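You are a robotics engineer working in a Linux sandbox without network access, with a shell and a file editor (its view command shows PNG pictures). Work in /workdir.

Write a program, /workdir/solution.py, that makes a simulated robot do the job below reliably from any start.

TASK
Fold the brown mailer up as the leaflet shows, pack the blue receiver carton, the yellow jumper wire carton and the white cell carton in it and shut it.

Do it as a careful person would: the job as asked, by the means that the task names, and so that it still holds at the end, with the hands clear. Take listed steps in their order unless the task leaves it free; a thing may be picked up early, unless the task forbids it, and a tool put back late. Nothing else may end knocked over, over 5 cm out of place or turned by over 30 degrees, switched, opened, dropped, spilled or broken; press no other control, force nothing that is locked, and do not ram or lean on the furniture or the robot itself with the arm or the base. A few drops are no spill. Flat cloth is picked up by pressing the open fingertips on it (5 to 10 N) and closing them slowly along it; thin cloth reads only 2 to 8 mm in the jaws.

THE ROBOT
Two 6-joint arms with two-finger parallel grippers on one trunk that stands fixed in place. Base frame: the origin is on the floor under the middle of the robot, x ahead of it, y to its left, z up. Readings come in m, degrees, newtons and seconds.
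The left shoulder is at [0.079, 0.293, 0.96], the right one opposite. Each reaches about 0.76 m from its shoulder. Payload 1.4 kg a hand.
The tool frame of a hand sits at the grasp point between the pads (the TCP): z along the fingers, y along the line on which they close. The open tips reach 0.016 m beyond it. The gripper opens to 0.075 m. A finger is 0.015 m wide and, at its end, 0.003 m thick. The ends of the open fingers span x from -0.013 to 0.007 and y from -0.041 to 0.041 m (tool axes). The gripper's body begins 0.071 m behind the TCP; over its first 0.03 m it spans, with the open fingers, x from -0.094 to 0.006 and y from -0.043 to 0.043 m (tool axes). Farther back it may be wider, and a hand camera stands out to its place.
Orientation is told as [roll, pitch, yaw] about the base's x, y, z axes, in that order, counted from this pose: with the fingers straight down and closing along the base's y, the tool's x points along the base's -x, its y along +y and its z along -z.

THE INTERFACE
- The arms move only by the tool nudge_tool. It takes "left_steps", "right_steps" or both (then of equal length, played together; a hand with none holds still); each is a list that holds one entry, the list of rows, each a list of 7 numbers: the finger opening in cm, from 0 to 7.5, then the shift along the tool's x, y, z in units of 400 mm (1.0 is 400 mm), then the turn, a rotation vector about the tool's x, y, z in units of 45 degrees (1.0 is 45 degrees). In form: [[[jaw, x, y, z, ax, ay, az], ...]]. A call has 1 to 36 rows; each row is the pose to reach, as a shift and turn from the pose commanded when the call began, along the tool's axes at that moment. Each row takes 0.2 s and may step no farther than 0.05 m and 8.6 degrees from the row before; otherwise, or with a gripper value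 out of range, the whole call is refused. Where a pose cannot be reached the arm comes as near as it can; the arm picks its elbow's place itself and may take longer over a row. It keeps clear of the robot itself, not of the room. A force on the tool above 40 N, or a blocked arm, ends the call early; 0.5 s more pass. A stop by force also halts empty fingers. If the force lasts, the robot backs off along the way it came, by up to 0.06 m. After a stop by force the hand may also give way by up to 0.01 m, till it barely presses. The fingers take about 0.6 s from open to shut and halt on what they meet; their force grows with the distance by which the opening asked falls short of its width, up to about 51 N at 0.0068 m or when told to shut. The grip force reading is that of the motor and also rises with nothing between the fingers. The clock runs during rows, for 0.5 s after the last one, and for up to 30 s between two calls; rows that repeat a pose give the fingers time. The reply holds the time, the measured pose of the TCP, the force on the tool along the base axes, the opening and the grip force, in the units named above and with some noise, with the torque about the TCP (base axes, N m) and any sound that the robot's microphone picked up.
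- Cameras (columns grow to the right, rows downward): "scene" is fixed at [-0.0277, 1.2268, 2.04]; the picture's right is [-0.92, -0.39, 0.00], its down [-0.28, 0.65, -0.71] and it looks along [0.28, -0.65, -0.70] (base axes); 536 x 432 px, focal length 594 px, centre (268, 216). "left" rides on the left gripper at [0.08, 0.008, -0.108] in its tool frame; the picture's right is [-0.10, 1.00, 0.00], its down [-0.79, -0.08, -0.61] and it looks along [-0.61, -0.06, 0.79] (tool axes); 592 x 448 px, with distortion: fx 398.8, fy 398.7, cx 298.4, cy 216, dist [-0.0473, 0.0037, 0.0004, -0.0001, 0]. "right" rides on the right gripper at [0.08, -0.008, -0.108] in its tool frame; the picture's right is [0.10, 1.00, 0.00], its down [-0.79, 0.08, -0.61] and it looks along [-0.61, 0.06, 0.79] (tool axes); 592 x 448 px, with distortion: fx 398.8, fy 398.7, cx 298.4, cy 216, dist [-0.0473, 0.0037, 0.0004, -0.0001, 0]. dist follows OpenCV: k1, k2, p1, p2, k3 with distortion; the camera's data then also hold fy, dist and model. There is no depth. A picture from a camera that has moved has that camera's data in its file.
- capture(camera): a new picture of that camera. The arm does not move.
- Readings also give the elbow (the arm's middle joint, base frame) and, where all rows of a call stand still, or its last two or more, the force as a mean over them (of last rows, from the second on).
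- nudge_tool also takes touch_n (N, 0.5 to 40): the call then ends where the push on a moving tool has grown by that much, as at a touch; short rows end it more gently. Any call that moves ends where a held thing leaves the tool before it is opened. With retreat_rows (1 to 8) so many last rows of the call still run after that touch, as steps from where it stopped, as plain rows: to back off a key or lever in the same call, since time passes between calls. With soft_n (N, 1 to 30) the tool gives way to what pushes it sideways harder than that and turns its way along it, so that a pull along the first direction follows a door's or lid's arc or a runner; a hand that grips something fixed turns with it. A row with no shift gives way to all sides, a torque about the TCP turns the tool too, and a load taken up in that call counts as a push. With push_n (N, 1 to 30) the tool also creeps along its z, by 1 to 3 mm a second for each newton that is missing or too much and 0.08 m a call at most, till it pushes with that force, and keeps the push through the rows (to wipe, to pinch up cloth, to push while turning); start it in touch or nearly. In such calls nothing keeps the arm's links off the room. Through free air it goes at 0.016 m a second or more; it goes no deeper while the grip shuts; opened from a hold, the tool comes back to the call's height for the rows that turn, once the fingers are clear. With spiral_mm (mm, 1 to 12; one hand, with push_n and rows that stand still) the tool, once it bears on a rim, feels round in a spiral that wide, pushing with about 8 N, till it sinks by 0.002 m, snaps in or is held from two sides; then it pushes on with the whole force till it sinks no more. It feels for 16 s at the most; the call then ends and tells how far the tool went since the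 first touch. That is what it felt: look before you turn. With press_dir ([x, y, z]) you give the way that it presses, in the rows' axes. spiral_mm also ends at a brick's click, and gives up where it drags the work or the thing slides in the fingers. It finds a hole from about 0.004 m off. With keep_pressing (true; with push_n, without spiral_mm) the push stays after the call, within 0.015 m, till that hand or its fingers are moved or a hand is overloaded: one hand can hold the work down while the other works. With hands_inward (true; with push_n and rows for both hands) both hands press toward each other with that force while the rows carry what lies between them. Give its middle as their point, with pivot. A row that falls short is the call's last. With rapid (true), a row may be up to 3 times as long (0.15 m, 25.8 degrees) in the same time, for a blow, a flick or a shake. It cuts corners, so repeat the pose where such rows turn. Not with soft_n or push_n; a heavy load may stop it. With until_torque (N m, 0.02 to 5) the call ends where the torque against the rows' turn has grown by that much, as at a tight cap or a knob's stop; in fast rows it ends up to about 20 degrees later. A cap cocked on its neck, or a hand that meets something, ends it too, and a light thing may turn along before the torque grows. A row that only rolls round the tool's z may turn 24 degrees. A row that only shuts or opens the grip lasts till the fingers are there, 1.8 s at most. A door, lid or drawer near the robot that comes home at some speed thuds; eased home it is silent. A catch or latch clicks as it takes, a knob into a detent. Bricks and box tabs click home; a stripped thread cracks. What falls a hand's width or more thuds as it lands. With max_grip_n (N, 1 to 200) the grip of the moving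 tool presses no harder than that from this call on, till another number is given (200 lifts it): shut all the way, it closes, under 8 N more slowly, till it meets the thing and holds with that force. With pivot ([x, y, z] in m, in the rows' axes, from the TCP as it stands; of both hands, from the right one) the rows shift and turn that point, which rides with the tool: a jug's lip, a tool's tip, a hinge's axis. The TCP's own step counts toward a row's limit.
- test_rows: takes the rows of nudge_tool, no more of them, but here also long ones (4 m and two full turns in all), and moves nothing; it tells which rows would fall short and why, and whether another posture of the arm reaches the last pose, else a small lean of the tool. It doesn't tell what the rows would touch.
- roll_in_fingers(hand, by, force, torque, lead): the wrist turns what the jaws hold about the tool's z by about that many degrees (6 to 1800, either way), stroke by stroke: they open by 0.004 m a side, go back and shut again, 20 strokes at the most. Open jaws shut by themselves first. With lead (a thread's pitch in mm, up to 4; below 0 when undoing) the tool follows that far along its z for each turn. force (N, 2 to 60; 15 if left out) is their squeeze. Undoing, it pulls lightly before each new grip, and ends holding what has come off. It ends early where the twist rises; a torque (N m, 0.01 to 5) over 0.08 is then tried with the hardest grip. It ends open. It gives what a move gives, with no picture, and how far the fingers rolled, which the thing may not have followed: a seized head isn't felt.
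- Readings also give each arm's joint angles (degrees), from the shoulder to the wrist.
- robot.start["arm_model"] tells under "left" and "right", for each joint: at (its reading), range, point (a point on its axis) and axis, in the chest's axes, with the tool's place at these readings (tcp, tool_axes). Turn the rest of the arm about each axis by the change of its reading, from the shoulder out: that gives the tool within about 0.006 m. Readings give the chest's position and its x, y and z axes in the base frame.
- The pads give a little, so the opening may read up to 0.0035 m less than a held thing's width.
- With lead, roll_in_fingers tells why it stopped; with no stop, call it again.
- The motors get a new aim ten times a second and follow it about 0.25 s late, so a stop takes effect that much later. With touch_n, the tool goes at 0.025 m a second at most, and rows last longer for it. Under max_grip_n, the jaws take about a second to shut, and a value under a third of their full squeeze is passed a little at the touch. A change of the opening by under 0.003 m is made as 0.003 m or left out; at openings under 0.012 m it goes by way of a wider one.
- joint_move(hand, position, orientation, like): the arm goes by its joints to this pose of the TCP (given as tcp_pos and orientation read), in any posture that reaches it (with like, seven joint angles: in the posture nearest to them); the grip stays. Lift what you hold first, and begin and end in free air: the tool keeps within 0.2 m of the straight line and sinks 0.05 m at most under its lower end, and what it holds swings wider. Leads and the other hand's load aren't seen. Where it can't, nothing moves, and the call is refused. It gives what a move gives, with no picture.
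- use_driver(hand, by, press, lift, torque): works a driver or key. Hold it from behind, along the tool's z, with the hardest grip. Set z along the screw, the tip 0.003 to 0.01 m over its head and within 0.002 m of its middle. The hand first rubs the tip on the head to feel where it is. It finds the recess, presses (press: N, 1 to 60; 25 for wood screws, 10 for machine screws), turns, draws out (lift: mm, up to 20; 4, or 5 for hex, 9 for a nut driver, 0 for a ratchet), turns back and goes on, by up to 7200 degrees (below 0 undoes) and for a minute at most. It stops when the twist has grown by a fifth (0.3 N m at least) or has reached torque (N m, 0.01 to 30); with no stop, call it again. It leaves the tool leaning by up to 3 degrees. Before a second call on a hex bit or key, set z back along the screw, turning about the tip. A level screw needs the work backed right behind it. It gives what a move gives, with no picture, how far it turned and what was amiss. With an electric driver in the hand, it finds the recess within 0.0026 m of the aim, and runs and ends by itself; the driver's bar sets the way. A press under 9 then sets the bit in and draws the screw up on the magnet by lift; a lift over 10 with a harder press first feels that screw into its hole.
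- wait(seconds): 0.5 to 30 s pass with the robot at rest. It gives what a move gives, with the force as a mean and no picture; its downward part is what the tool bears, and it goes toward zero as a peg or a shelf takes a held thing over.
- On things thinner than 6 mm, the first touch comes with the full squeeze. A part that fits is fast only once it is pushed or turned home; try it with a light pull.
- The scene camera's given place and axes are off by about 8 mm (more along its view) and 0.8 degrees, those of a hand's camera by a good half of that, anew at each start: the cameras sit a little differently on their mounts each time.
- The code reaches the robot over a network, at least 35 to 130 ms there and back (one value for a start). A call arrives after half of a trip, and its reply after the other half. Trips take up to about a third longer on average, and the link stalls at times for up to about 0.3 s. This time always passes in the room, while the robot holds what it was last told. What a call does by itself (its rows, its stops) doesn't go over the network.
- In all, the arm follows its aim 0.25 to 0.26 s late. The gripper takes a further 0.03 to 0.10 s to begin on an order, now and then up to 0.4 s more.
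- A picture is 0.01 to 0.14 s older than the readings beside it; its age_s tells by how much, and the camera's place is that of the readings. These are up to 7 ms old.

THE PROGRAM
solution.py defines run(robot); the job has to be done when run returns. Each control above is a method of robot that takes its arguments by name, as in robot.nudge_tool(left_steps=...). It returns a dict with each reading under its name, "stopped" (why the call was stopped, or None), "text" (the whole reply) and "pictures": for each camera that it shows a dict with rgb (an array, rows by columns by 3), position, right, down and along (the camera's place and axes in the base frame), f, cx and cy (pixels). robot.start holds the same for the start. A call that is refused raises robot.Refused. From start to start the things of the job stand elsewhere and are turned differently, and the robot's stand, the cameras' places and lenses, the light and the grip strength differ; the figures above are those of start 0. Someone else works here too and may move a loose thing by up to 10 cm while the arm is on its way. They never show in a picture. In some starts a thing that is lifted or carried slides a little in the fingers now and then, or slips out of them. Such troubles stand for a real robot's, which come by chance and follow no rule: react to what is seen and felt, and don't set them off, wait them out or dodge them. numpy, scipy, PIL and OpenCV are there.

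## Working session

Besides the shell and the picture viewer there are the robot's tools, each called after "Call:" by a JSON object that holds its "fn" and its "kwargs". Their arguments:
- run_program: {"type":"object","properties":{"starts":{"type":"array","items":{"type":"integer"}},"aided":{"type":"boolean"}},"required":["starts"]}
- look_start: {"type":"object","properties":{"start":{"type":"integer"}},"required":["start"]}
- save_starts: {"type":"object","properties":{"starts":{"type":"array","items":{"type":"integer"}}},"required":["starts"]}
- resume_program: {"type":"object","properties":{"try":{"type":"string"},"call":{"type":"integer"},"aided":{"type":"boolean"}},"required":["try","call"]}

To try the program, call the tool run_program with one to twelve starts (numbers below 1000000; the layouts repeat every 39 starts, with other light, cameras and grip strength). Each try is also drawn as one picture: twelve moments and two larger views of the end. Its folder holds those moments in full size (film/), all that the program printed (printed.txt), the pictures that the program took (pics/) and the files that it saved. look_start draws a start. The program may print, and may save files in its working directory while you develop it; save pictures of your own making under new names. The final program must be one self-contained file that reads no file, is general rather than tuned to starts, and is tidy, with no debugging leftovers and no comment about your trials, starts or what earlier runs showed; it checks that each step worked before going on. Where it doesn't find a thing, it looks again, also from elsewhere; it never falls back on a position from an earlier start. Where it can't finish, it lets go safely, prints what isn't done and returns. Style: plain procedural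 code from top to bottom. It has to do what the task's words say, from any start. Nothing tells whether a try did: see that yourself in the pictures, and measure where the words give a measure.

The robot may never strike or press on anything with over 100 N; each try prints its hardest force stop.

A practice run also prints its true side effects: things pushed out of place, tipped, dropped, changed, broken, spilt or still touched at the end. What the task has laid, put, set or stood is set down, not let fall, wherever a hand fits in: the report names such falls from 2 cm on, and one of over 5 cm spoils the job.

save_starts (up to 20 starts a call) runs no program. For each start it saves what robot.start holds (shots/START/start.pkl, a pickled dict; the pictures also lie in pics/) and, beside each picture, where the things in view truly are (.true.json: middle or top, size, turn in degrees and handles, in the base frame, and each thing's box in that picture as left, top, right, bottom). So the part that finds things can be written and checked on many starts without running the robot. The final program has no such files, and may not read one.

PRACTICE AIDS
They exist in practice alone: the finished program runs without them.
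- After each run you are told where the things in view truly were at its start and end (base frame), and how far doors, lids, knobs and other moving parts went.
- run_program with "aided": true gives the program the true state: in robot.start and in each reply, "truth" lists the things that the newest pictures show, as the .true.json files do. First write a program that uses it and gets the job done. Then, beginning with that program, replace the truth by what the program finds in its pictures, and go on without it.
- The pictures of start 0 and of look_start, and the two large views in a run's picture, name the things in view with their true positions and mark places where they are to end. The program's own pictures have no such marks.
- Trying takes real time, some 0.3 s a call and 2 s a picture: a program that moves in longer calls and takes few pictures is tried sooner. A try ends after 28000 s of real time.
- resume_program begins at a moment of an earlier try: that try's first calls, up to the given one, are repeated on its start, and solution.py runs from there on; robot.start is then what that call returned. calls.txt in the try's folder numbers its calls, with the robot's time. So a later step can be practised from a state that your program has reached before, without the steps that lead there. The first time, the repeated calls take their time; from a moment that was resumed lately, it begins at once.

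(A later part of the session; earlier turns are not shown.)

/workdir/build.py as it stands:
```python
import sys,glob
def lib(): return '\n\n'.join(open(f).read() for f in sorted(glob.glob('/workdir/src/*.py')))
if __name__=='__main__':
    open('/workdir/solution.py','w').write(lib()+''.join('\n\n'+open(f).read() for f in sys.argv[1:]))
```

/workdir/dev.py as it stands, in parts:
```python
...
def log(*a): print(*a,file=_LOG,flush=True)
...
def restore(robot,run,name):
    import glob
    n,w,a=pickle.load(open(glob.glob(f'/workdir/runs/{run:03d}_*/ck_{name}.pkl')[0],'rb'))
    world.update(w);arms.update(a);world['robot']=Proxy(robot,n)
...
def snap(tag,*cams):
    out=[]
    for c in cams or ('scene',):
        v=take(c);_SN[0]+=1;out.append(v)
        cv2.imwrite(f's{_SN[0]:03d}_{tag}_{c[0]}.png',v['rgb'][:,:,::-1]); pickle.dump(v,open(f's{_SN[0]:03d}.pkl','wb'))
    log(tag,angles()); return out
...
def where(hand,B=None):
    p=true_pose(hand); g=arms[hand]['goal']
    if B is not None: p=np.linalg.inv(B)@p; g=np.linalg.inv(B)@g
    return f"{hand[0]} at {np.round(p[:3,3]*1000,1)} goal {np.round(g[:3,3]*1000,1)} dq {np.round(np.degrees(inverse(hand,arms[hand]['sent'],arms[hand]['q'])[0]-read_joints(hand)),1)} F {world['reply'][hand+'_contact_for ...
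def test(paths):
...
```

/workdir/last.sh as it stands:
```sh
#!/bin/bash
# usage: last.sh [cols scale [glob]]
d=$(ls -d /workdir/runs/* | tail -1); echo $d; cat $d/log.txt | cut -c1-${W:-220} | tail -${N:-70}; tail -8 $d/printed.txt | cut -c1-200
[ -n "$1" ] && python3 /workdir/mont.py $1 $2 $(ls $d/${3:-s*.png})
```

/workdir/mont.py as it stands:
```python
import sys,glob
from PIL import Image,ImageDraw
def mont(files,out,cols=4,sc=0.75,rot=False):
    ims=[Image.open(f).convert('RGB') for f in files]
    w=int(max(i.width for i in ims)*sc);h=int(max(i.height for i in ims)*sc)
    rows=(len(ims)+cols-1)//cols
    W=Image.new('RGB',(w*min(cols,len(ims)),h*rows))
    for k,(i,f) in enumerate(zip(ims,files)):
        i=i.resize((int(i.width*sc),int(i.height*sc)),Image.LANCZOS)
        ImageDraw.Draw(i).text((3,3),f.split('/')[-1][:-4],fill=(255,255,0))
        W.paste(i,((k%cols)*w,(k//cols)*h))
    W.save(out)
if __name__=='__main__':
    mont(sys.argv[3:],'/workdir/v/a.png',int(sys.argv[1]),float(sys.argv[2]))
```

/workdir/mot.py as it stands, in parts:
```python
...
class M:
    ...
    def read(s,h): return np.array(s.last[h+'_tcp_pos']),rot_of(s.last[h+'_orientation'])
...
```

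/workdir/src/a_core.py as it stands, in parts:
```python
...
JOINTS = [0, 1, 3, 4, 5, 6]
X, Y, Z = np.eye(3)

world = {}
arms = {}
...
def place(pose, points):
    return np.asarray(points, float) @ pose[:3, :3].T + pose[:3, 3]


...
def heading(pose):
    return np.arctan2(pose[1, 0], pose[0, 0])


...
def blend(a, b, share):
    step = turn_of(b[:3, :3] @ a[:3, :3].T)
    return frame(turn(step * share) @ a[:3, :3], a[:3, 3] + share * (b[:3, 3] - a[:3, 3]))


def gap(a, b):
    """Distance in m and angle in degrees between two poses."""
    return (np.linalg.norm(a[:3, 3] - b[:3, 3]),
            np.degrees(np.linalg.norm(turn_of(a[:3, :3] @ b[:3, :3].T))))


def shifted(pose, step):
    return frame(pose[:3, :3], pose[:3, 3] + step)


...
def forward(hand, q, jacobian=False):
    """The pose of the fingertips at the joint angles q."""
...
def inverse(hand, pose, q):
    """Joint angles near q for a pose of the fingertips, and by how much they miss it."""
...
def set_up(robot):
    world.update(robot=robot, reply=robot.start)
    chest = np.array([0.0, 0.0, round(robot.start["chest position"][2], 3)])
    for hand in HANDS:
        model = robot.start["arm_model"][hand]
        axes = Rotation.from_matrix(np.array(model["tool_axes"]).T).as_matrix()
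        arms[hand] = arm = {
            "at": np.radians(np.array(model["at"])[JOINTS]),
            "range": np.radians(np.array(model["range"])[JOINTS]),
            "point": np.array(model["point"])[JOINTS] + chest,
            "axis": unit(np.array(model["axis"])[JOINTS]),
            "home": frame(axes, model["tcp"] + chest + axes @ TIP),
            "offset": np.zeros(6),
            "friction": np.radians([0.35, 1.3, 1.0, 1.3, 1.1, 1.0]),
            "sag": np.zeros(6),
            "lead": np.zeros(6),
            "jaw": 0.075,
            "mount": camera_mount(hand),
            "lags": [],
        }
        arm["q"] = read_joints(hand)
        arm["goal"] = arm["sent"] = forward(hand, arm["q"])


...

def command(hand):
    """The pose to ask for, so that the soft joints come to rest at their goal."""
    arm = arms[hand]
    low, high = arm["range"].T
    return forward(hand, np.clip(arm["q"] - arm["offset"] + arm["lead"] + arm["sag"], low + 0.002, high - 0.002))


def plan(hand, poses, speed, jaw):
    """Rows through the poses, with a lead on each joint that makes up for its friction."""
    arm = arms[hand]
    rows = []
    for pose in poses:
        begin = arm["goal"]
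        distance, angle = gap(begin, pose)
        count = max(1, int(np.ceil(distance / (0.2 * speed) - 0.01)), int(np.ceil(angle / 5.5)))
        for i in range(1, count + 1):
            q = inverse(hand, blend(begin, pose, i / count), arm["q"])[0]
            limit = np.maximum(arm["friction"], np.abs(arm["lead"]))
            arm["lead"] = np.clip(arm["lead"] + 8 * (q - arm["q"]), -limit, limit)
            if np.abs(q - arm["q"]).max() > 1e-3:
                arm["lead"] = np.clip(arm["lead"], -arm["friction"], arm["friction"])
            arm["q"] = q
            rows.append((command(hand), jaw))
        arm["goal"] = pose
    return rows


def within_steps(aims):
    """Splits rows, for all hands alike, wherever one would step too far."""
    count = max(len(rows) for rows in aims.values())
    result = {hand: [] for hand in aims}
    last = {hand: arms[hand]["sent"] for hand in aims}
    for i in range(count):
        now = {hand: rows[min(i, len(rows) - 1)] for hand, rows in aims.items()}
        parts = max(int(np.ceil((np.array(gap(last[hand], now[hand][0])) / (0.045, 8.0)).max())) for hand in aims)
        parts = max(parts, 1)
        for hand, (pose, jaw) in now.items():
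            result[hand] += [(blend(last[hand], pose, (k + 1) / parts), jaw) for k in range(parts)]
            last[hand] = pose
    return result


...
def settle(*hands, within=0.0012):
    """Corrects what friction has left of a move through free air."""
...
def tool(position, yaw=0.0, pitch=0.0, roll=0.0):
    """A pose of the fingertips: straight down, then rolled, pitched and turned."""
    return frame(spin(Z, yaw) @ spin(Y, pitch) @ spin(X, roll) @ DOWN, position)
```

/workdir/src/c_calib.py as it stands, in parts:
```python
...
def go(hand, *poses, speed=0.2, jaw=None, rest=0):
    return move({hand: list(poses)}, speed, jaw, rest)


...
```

```bash
cd /workdir; ./last.sh 5 0.55
```

```text
/workdir/runs/011_start2
r at [67.5  6.1  5.2] goal [ 75.   0. -12.] dq [ 0.2  2.8  0.9 -2.5 -0.6 -0.8] F [-1.0, -1.4, 7.0]
l at [-232.8    0.1    1. ] goal [-232.    0.   -1.] dq [ 0.3  1.8  0.7 -1.4  0.8  0.7] F [0.8, 1.6, 7.2]
l at [-226.     1.6    2.8] goal [-212.    0.    0.] dq [ 0.9 -1.4  1.  -1.2 -1.8  1.3] F [6.8, 3.2, 0.3]
touch  | [0.432, 0.118, 0.741] -93.0 t0
CK touch 35
l at [-222.1    0.4    4.2] goal [-211.8   -0.     6.3] dq [ 0.5 -2.1 -0.8  1.9 -1.6  1. ] F [1.1, 2.0, -5.0]
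a3  | [0.432, 0.118, 0.741] -93.0 t0
l at [-221.7    0.4   10.9] goal [-211.3    0.    12.6] dq [ 0.6 -2.1 -1.1  1.7 -1.6  0.9] F [0.0, 1.2, -3.7]
a6 liw=1 low=2 lwt=1 | [0.432, 0.118, 0.741] -93.0 t0
l at [-218.6   -0.8   20.3] goal [-210.2    0.    21. ] dq [ 0.5 -1.8 -1.4  1.6 -1.1  0.8] F [0.0, 1.4, -4.1]
a10 liw=1 lwt=1 | [0.432, 0.118, 0.741] -93.0 t0
l at [-212.3   -1.4   39.3] goal [-204.7    0.    41.4] dq [ 0.4 -2.  -1.5  1.6 -1.   0.8] F [0.4, 0.4, -3.9]
a20 liw=1 lwt=1 | [0.432, 0.118, 0.741] -93.0 t0
l at [-202.5   -0.8   59.2] goal [-195.8   -0.    60.5] dq [ 0.3 -1.9 -1.4  1.5 -1.1  0.6] F [-0.2, 0.6, -4.1]
a30 liw=1 lwt=1 | [0.432, 0.118, 0.741] -93.0 t0
rel liw=1 lwt=1 | [0.432, 0.118, 0.741] -93.0 t0
l at [ -71.9 -135.6    0.3] goal [ -70. -132.   -1.] dq [-0.2  1.8  0.4 -1.9 -0.6 -0.6] F [-0.6, -0.3, 7.2]
l at [ -73.1 -127.3    1.1] goal [ -70. -108.    0.] dq [-0.5  1.2 -1.9 -1.8  0.1 -0.6] F [-7.7, 0.4, 3.5]
touch liw=1 lwt=1 | [0.433, 0.118, 0.741] -93.0 t0
l at [ -73.1 -125.9    4.9] goal [ -70.  -107.8    4.7] dq [-0.4 -2.  -2.  -1.4  0.  -0.6] F [-2.5, 0.2, -3.9]
a5 fw=1 liw=1 lwt=1 | [0.433, 0.119, 0.741] -93.0 t0
l at [ -69.5 -114.4   13.1] goal [ -70.  -107.2    9.4] dq [-0.4 -1.4 -1.1 -0.7  0.1 -0.6] F [-0.6, -0.1, -3.1]
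a10 fw=1 liw=1 lwt=1 | [0.433, 0.119, 0.741] -93.0 t0
l at [ -66.9 -105.3   20.6] goal [ -70.  -104.7   18.5] dq [-0.5 -1.3 -1.3  1.2 -0.  -0.8] F [-0.8, -1.0, -3.9]
a20 fw=1 liw=1 lwt=1 | [0.433, 0.119, 0.741] -93.0 t0
l at [ -66.4 -100.5   29.5] goal [ -70.  -100.8   27. ] dq [-0.6 -1.3 -1.3  1.2 -0.1 -1. ] F [-0.8, -1.1, -3.8]
a30 fw=1 liw=1 lwt=1 | [0.433, 0.119, 0.741] -93.0 t0
l at [-66.8 -92.1  39.2] goal [-70.  -92.2  38.2] dq [-0.5 -1.4 -1.4  1.6 -0.  -1.1] F [-0.1, -1.2, -3.2]
a45 fw=1 liw=1 lwt=1 | [0.433, 0.119, 0.741] -93.0 t0
l at [-66.6 -82.4  46.3] goal [-70.  -81.   46.8] dq [-0.6  1.3 -1.4  1.5 -0.  -1. ] F [-5.6, 1.2, 1.4]
a60 fw=1 liw=1 lwt=1 | [0.433, 0.119, 0.741] -93.0 t0
rel fw=1 liw=1 lwt=1 | [0.433, 0.119, 0.741] -93.0 t0
```

View /workdir/v/a.png

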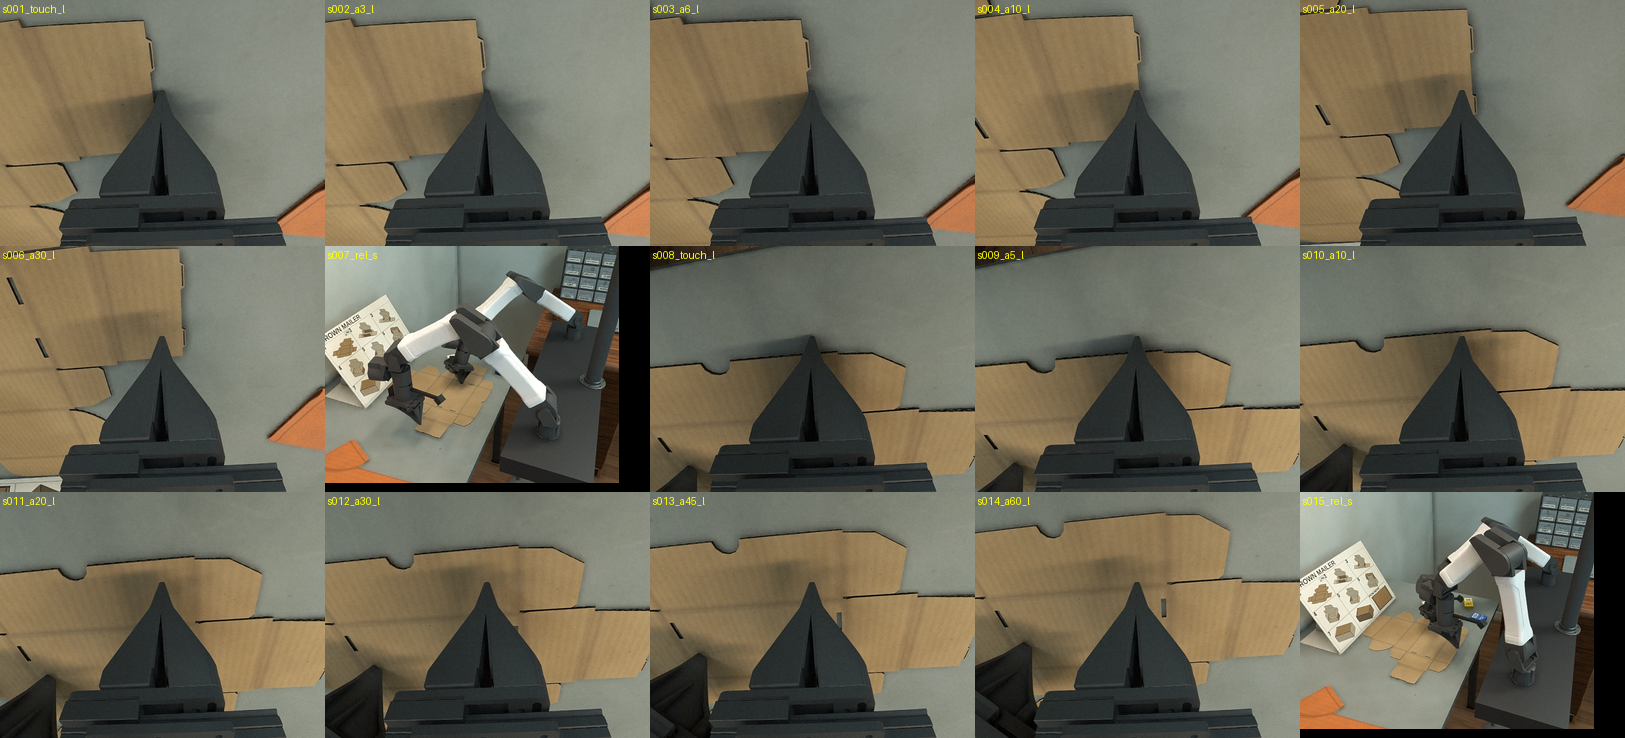

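```bash
cd /workdir; python3 - <<'E'
s=open('/workdir/src/a_core.py').read()
s=s.replace('''X, Y, Z = np.eye(3)
''','''STIFFNESS = np.array([80.0, 80.0, 80.0, 10.0, 10.0, 10.0])
X, Y, Z = np.eye(3)
''')
s=s.replace('''            "jaw": 0.075,
''','''            "force": np.zeros(3),
            "jaw": 0.075,
''')
a=s.index("def command(hand)");b=s.index("def within_steps")
s=s[:a]+'''def command(hand):
    """The pose to ask for, so that the soft joints come to rest at their goal and bear the wanted force."""
    arm = arms[hand]
    low, high = arm["range"].T
    strain = forward(hand, arm["q"], True)[1][:3].T @ arm["force"] / STIFFNESS
    q = arm["q"] - arm["offset"] + arm["lead"] + arm["sag"] + strain
    return forward(hand, np.clip(q, low + 0.002, high - 0.002))


def plan(hand, stops, speed, jaw):
    """Rows through poses or (pose, force) pairs, with a lead on each joint that makes up for its friction."""
    arm = arms[hand]
    rows = []
    for stop in stops:
        pose, force = stop if isinstance(stop, tuple) else (stop, np.zeros(3))
        begin, before = arm["goal"], arm.get("force", np.zeros(3))
        distance, angle = gap(begin, pose)
        count = int(np.ceil(max(1, distance / (0.2 * speed) - 0.01, angle / 5.5, np.linalg.norm(force - before) / 3)))
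        for share in np.arange(1, count + 1) / count:
            q = inverse(hand, blend(begin, pose, share), arm["q"])[0]
            limit = np.maximum(arm["friction"], np.abs(arm["lead"]))
            arm["lead"] = np.clip(arm["lead"] + 8 * (q - arm["q"]), -limit, limit)
            if np.abs(q - arm["q"]).max() > 1e-3:
                arm["lead"] = np.clip(arm["lead"], -arm["friction"], arm["friction"])
            arm["q"], arm["force"] = q, before + share * (force - before)
            rows.append((command(hand), jaw))
        arm["goal"] = pose
    return rows


'''+s[b:]
open('/workdir/src/a_core.py','w').write(s)
E
cat > e.py <<'E'
def run(robot):
    restore(robot,7,'cal'); B=world['box']; H=np.degrees(heading(B))+90; V=lambda *v: B[:3,:3]@np.array(v,float)
    hp=lambda z: tool(place(B,(0.075,0.0,z)),60,-20)
    go('right',hp(0.06),hp(0.015),jaw=0.0,rest=2); go('right',hp(0.005),(hp(0.004),-12*Z),speed=0.04,rest=2); log(where('right',B))
    def L(x,z,roll=-10):
        p=tool(place(B,(x,0,z)),H,0,roll); return shifted(p,-p[:3,1]*0.0375)
    go('left',L(-0.232,0.06),L(-0.232,0.01),jaw=0.075,rest=2); settle('left'); go('left',L(-0.230,0.001),(L(-0.228,0.0),-1*Z),speed=0.03,rest=1); log(where('left',B))
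    go('left',(L(-0.220,0.0),-1*Z),(L(-0.220,0.0),V(5,0,0)),speed=0.03,rest=1); log(where('left',B)); snap('touch','left')
    def arc(a,r,f):
        c,s=np.cos(np.radians(a)),np.sin(np.radians(a)); return (L(-0.091-r*c,r*s),V(f*c,0,-f*s))
    for a in (3,6,10,20,30,45):
        go('left',arc(a,0.129,5),speed=0.03,rest=1); log(where('left',B)); snap(f'a{a}','left')
    go('left',L(-0.25,0.10),speed=0.05,rest=4); snap('rel','scene')
E
python3 build.py dev.py e.py
```

```text
(no output)
```

Call:
{"fn": "resume_program", "kwargs": {"try": "007_start2", "call": 28, "aided": true}}

```text
start 2: the program ran to its end; ended at 72 s after 21 calls; force stops 0; side effects: spares box is still touched; picture: runs/012_start2/film.png
truly, at the start (base frame, m): brown mailer middle [0.432, 0.118, 0.741], turned -93.0 degrees; blue receiver carton middle [0.301, -0.089, 0.748], turned 82.0 degrees; brown mailer inside top [0.436, 0.118, 0.743], turned -93.0 degrees; yellow jumper wire carton middle [0.376, -0.183, 0.748], turned 23.0 degrees; white cell carton middle [0.542, -0.108, 0.749], turned 130.0 degrees; brown mailer front wall middle [0.347, 0.122, 0.741], turned to 0.0 degrees (shut 90.0, open 0.0); brown mailer right inner wall middle [0.423, -0.073, 0.741], turned to 0.0 degrees (shut 90.0, open 0.0); brown mailer left front ear middle [0.354, 0.233, 0.741], turned to -0.0 degrees (shut 90.0, open 0.0); brown mailer right front ear middle [0.343, 0.011, 0.741], turned to -0.0 degrees (shut 90.0, open 0.0); brown mailer right wall top middle [0.424, -0.039, 0.741], turned to 0.0 degrees (shut 90.0, open 0.0); brown mailer left outer wall middle [0.438, 0.24, 0.741], turned to -0.0 degrees (shut 90.0, open 0.0); brown mailer right outer wall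 middle [0.426, -0.004, 0.741], turned to -0.0 degrees (shut 90.0, open 0.0); brown mailer left wall top middle [0.44, 0.275, 0.741], turned to 0.0 degrees (shut 90.0, open 0.0); brown mailer back wall middle [0.518, 0.114, 0.741], turned to -0.0 degrees (shut 90.0, open 0.0); brown mailer left inner wall middle [0.442, 0.309, 0.741], turned to 0.0 degrees (shut 90.0, open 0.0); brown mailer right back ear middle [0.511, 0.003, 0.741], turned to 0.0 degrees (shut 90.0, open 0.0)
truly, at the end (base frame, m): brown mailer middle [0.432, 0.118, 0.741], turned -93.0 degrees; blue receiver carton middle [0.301, -0.089, 0.748], turned 82.0 degrees; brown mailer inside top [0.436, 0.118, 0.743], turned -93.0 degrees; white cell carton middle [0.542, -0.108, 0.749], turned 130.0 degrees; brown mailer right outer wall middle [0.426, -0.004, 0.742], turned to 0.0 degrees (shut 90.0, open 0.0); brown mailer right wall top middle [0.424, -0.039, 0.742], turned to -0.0 degrees (shut 90.0, open 0.0); brown mailer right back ear middle [0.511, 0.003, 0.741], turned to 0.0 degrees (shut 90.0, open 0.0); brown mailer right front ear middle [0.343, 0.011, 0.742], turned to 0.0 degrees (shut 90.0, open 0.0); brown mailer back wall middle [0.518, 0.114, 0.741], turned to 0.0 degrees (shut 90.0, open 0.0); brown mailer right inner wall middle [0.423, -0.073, 0.742], turned to -0.0 degrees (shut 90.0, open 0.0); brown mailer front wall middle [0.347, 0.122, 0.742], turned to 0.0 degrees (shut 90.0, open 0.0); brown mailer left inner wall middle [0.442, 0.309, 0.742], turned to -0.5 degrees (shut 90.0, open 0.0); brown mailer left wall top middle [0.44, 0.275, 0.742], turned to -0.5 degrees (shut 90.0, open 0.0); brown mailer left outer wall middle [0.438, 0.24, 0.742], turned to 0.5 degrees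 (shut 90.0, open 0.0); brown mailer right lid wing middle [0.596, 0.007, 0.741], turned to 0.0 degrees (shut 90.0, open 0.0); brown mailer left back ear middle [0.522, 0.225, 0.742], turned to -0.0 degrees (shut 90.0, open 0.0)
truly, parts that move: brown mailer front wall turns from 90 (shut) to 0 (open) degrees: 0 at the start, 0 to 0 on the way, 0 at the end; brown mailer right inner wall turns from 90 (shut) to 0 (open) degrees: 0 at the start, 0 to 0 on the way, -0 at the end; brown mailer left front ear turns from 90 (shut) to 0 (open) degrees: -0 at the start, -0 to -0 on the way, -0 at the end; brown mailer right front ear turns from 90 (shut) to 0 (open) degrees: -0 at the start, -0 to -0 on the way, 0 at the end; brown mailer right wall top turns from 90 (shut) to 0 (open) degrees: 0 at the start, 0 to 0 on the way, -0 at the end; brown mailer left outer wall turns from 90 (shut) to 0 (open) degrees: -0 at the start, -0 to 6.9 on the way, 0.5 at the end; brown mailer right outer wall turns from 90 (shut) to 0 (open) degrees: -0 at the start, -0 to -0 on the way, 0 at the end; brown mailer left wall top turns from 90 (shut) to 0 (open) degrees: 0 at the start, -0.5 to 9.7 on the way, -0.5 at the end
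```

```bash
cd /workdir; ./last.sh 4 0.6
```

```text
/workdir/runs/012_start2
r at [71.7  1.7  3.3] goal [75.  0.  4.] dq [ 0.2  5.   2.7  1.6 -0.2 -0.7] F [2.2, 1.8, 14.1]
l at [-194.    -1.5    7.9] goal [-191.1    0.     6.5] dq [ 0.7  2.   0.5 -1.6 -1.   1. ] F [-1.3, 1.3, 6.6]
l at [-182.1    0.6    9.3] goal [-183.1    0.     6.5] dq [ 1.7  0.1  0.8 -0.5 -5.7  1.5] F [5.3, 6.3, 4.3]
touch  | [0.432, 0.118, 0.741] -93.0 t0
l at [-180.6   -0.5   12.6] goal [-182.9    0.    13.3] dq [ 1.7 -1.8 -0.9  2.2 -5.4  1.5] F [-1.2, 5.2, -4.7]
a3  | [0.432, 0.118, 0.741] -93.0 t0
l at [-179.9   -0.4   19. ] goal [-182.4   -0.    20. ] dq [ 1.6 -1.9 -0.8  1.8 -5.3  1.4] F [1.0, 5.1, -3.9]
a6 liw=1 low=2 lwt=1 | [0.432, 0.118, 0.741] -93.0 t0
l at [-179.1   -0.4   27.7] goal [-181.1    0.    28.9] dq [ 1.7 -1.8 -0.9  1.8 -5.2  1.5] F [-0.1, 5.3, -4.4]
a10 liw=4 low=4 lwt=4 | [0.432, 0.118, 0.741] -93.0 t0
l at [-173.9   -0.7   46.3] goal [-175.3    0.    50.6] dq [ 1.6 -2.  -0.9  1.8 -4.9  2. ] F [-1.3, 4.7, -3.3]
a20 liw=9 low=7 lwt=10 | [0.432, 0.118, 0.741] -93.0 t0
l at [-144.7   -2.7   67.6] goal [-165.8    0.    71. ] dq [ 0.2 -2.  -1.1  1.2 -1.2  0.9] F [0.0, 0.1, -3.4]
a30  | [0.432, 0.118, 0.741] -93.0 t0
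l at [-127.5   -1.4   91.1] goal [-145.3    0.    97.7] dq [ 0.4 -1.9 -1.4  1.6 -0.2  0.8] F [-0.6, -0.3, -3.6]
a45  | [0.432, 0.118, 0.741] -93.0 t0
rel  | [0.432, 0.118, 0.741] -93.0 t0
```

View /workdir/v/a.png

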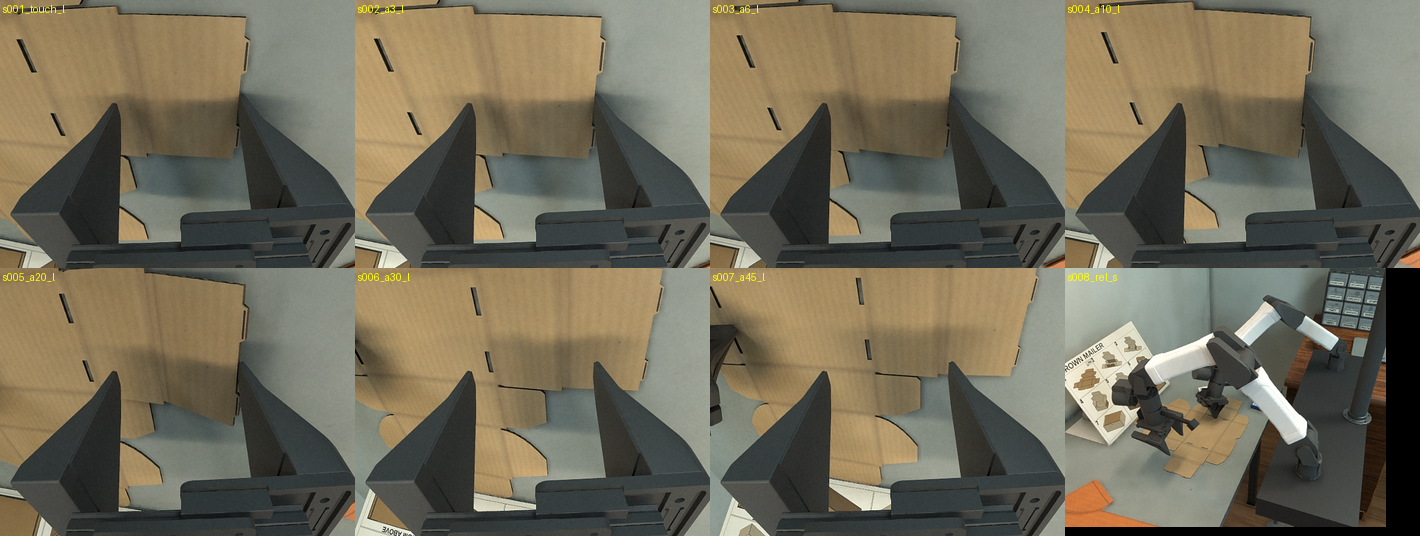

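```bash
cd /workdir; cat > e.py <<'E'
def run(robot):
    restore(robot,7,'cal'); B=world['box']; H=np.degrees(heading(B))+90; V=lambda *v: B[:3,:3]@np.array(v,float)
    hp=lambda z: tool(place(B,(0.15,0.03,z)),80,-15)
    go('right',hp(0.06),hp(0.015),jaw=0.0,rest=2); go('right',hp(0.005),(hp(0.004),-14*Z),speed=0.04,rest=2); log(where('right',B))
    def L(y,z,lean=10,x=-0.065):
        p=tool(place(B,(x,y,z)),H-90,0,lean); return shifted(p,p[:3,1]*0.0375)
    log(test({'left':[L(-0.128,0.06),L(-0.128,0.0),L(-0.10,0.03,35),L(-0.05,0.04,10),L(0,0.03,0)]}))
    go('left',L(-0.128,0.06),L(-0.128,0.01),jaw=0.075,rest=2); settle('left'); go('left',L(-0.127,0.001),(L(-0.125,0.0),-1*Z),speed=0.03,rest=1); log(where('left',B))
    go('left',(L(-0.117,0.0),-1*Z),(L(-0.117,0.0),V(0,5,0)),speed=0.03,rest=1); log(where('left',B)); snap('touch','left')
    def arc(a,r,f,lean):
        c,s=np.cos(np.radians(a)),np.sin(np.radians(a)); return (L(-0.054-r*c,r*s,lean),V(0,f*c,-f*s))
    for a,lean in ((5,10),(12,18),(20,28),(25,35)):
        go('left',arc(a,0.063,5,lean),speed=0.03,rest=1); log(where('left',B)); snap(f'a{a}','left')
    go('left',L(-0.09,0.022,35),speed=0.03,rest=1); log(where('left',B)); snap('in','left')
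    for y,z,lean in ((-0.075,0.025,25),(-0.056,0.04,0),(-0.03,0.04,0),(-0.012,0.025,0),(-0.008,0.012,0)):
        go('left',L(-0.085,0.04,10),L(y,max(z,0.04),lean),L(y,z,lean),speed=0.05,rest=2); log(where('left',B)); snap(f'fold','left')
        go('left',L(y-0.01,0.04,lean),L(-0.125,0.02,25),speed=0.05,rest=3); snap('rel','left'); world['robot'].wait(seconds=5); snap('rel5','scene')
E
python3 build.py dev.py e.py
```

```text
(no output)
```

Call:
{"fn": "resume_program", "kwargs": {"try": "007_start2", "call": 28, "aided": true}}

```text
start 2: the program ran to its end; ended at 136 s after 49 calls; force stops 0; side effects: spares box right side is still touched; spares box right roll is still touched; picture: runs/013_start2/film.png
truly, at the start (base frame, m): brown mailer middle [0.432, 0.118, 0.741], turned -93.0 degrees; blue receiver carton middle [0.301, -0.089, 0.748], turned 82.0 degrees; brown mailer inside top [0.436, 0.118, 0.743], turned -93.0 degrees; yellow jumper wire carton middle [0.376, -0.183, 0.748], turned 23.0 degrees; white cell carton middle [0.542, -0.108, 0.749], turned 130.0 degrees; brown mailer front wall middle [0.347, 0.122, 0.741], turned to 0.0 degrees (shut 90.0, open 0.0); brown mailer right inner wall middle [0.423, -0.073, 0.741], turned to 0.0 degrees (shut 90.0, open 0.0); brown mailer left front ear middle [0.354, 0.233, 0.741], turned to -0.0 degrees (shut 90.0, open 0.0); brown mailer right front ear middle [0.343, 0.011, 0.741], turned to -0.0 degrees (shut 90.0, open 0.0); brown mailer right wall top middle [0.424, -0.039, 0.741], turned to 0.0 degrees (shut 90.0, open 0.0); brown mailer left outer wall middle [0.438, 0.24, 0.741], turned to -0.0 degrees (shut 90.0, open 0.0); brown mailer right outer wall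 middle [0.426, -0.004, 0.741], turned to -0.0 degrees (shut 90.0, open 0.0); brown mailer left wall top middle [0.44, 0.275, 0.741], turned to 0.0 degrees (shut 90.0, open 0.0); brown mailer back wall middle [0.518, 0.114, 0.741], turned to -0.0 degrees (shut 90.0, open 0.0); brown mailer left inner wall middle [0.442, 0.309, 0.741], turned to 0.0 degrees (shut 90.0, open 0.0); brown mailer right back ear middle [0.511, 0.003, 0.741], turned to 0.0 degrees (shut 90.0, open 0.0)
truly, at the end (base frame, m): brown mailer middle [0.437, 0.119, 0.742], turned -94.0 degrees; blue receiver carton middle [0.301, -0.089, 0.748], turned 82.0 degrees; brown mailer inside top [0.441, 0.119, 0.743], turned -94.0 degrees; white cell carton middle [0.542, -0.108, 0.749], turned 130.0 degrees; brown mailer right wall top middle [0.425, -0.038, 0.741], turned to 0.8 degrees (shut 90.0, open 0.0); brown mailer right outer wall middle [0.427, -0.003, 0.741], turned to -0.1 degrees (shut 90.0, open 0.0); brown mailer right inner wall middle [0.422, -0.072, 0.742], turned to -0.0 degrees (shut 90.0, open 0.0); brown mailer right back ear middle [0.512, 0.002, 0.742], turned to 0.1 degrees (shut 90.0, open 0.0); brown mailer left front ear middle [0.361, 0.236, 0.742], turned to -0.0 degrees (shut 90.0, open 0.0); brown mailer front wall middle [0.352, 0.126, 0.742], turned to 0.4 degrees (shut 90.0, open 0.0); brown mailer right front ear middle [0.344, 0.015, 0.742], turned to -0.0 degrees (shut 90.0, open 0.0); brown mailer left outer wall middle [0.446, 0.241, 0.742], turned to -0.0 degrees (shut 90.0, open 0.0); brown mailer right lid wing middle [0.598, 0.004, 0.742], turned to 0.1 degrees (shut 90.0, open 0.0); brown mailer left wall top middle [0.449, 0.276, 0.742], turned to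 -0.0 degrees (shut 90.0, open 0.0); brown mailer back wall middle [0.522, 0.112, 0.742], turned to 0.0 degrees (shut 90.0, open 0.0); brown mailer left inner wall middle [0.451, 0.31, 0.742], turned to -0.0 degrees (shut 90.0, open 0.0)
truly, parts that move: brown mailer front wall turns from 90 (shut) to 0 (open) degrees: 0 at the start, -0.1 to 0.5 on the way, 0.4 at the end; brown mailer right inner wall turns from 90 (shut) to 0 (open) degrees: 0 at the start, 0 to 0 on the way, -0 at the end; brown mailer left front ear turns from 90 (shut) to 0 (open) degrees: -0 at the start, -0 to -0 on the way, -0 at the end; brown mailer right front ear turns from 90 (shut) to 0 (open) degrees: -0 at the start, -0 to -0 on the way, -0 at the end; brown mailer right wall top turns from 90 (shut) to 0 (open) degrees: 0 at the start, 0 to 0.8 on the way, 0.8 at the end; brown mailer left outer wall turns from 90 (shut) to 0 (open) degrees: -0 at the start, -0 to -0 on the way, -0 at the end; brown mailer right outer wall turns from 90 (shut) to 0 (open) degrees: -0 at the start, -0.1 to -0 on the way, -0.1 at the end; brown mailer left wall top turns from 90 (shut) to 0 (open) degrees: 0 at the start, 0 to 0 on the way, -0 at the end
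```

```bash
cd /workdir; ./last.sh 6 0.45 's*_l.png'
```

```text
/workdir/runs/013_start2
r at [147.6  31.9   1.5] goal [150.  30.   4.] dq [ 0.2  5.1  3.  -0.2 -0.5 -0.6] F [1.9, 0.7, 14.9]
every row is in reach
l at [-66.8 -94.2   6.6] goal [-65.  -88.1   6.5] dq [-0.5  1.6 -1.2 -2.8 -1.4 -1.2] F [-6.6, 2.6, 7.3]
l at [-63.4 -79.6   8.7] goal [-65.  -80.1   6.5] dq [-0.8  1.  -2.4 -5.7  1.2 -1.7] F [-8.3, 4.0, 3.2]
touch rwt=1 | [0.433, 0.118, 0.742] -93.0 t0
l at [-62.7 -73.2  13.6] goal [-65.  -79.8  12. ] dq [-0.4 -2.4 -2.2 -4.2  0.9 -1.4] F [-2.1, -0.6, -5.2]
a5 rwt=1 | [0.437, 0.119, 0.742] -94.0 t0
l at [-56.  -47.6  39.2] goal [-65.  -80.   24.7] dq [ 0.6 -1.6  0.8 -1.5  1.4  1. ] F [5.5, -1.5, -2.9]
a12 rwt=1 | [0.437, 0.119, 0.742] -94.0 t0
l at [-56.8 -57.3  51.9] goal [-65.  -80.1  39.2] dq [ 0.5 -1.7  0.9 -1.6  1.3  0.7] F [4.9, -2.9, -2.9]
a20 rwt=1 | [0.437, 0.119, 0.742] -94.0 t0
l at [-58.5 -64.9  57.5] goal [-65.  -80.4  48.1] dq [ 0.6 -1.7  0.9 -1.7  1.4  0.5] F [4.5, -1.7, -1.6]
a25 rwt=1 | [0.437, 0.119, 0.742] -94.0 t0
l at [-58.8 -52.6  46.1] goal [-65.  -59.3  43.5] dq [-0.4  1.  -1.2  1.  -1.  -1. ] F [-4.5, 2.1, 1.5]
in rwt=1 | [0.437, 0.119, 0.742] -94.0 t0
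l at [-66.6 -44.6  39.1] goal [-65.  -41.   40.8] dq [ 0.   1.3  0.4 -1.5  0.8  0.6] F [0.0, 1.0, 2.6]
fold rwt=1 | [0.437, 0.119, 0.742] -94.0 t0
rel rwt=1 | [0.437, 0.119, 0.742] -94.0 t0
rel5 rwt=1 | [0.437, 0.119, 0.742] -94.0 t0
l at [-63.8 -17.4  40.8] goal [-65.  -18.5  40. ] dq [-0.3  1.3 -1.   1.2 -1.1 -0.8] F [-6.1, 3.2, 0.9]
fold rwt=1 | [0.437, 0.119, 0.742] -94.0 t0
rel rwt=1 | [0.437, 0.119, 0.742] -94.0 t0
rel5 rwt=1 | [0.437, 0.119, 0.742] -94.0 t0
l at [-65.1   6.9  41. ] goal [-65.    7.5  40. ] dq [-0.1  1.7 -1.7  1.5 -0.9 -0.8] F [-7.3, 1.6, 0.6]
fold rwt=1 | [0.437, 0.119, 0.742] -94.0 t0
rel rwt=1 | [0.437, 0.119, 0.742] -94.0 t0
rel5 rwt=1 | [0.437, 0.119, 0.742] -94.0 t0
l at [-64.   24.2  24. ] goal [-65.   25.5  25. ] dq [-0.4  1.2  0.8 -1.5 -1.1 -0.9] F [-0.5, -0.6, 1.9]
fold rwt=1 | [0.437, 0.119, 0.742] -94.0 t0
rel rwt=1 | [0.437, 0.119, 0.742] -94.0 t0
rel5 rwt=1 | [0.437, 0.119, 0.742] -94.0 t0
l at [-63.7  29.   12.1] goal [-65.   29.5  12. ] dq [-0.4  1.5  0.6 -1.2 -1.  -0.7] F [-0.2, -0.8, 2.4]
fold rwt=1 | [0.437, 0.119, 0.742] -94.0 t0
rel rwt=1 | [0.437, 0.119, 0.742] -94.0 t0
rel5 rwt=1 | [0.437, 0.119, 0.742] -94.0 t0
```

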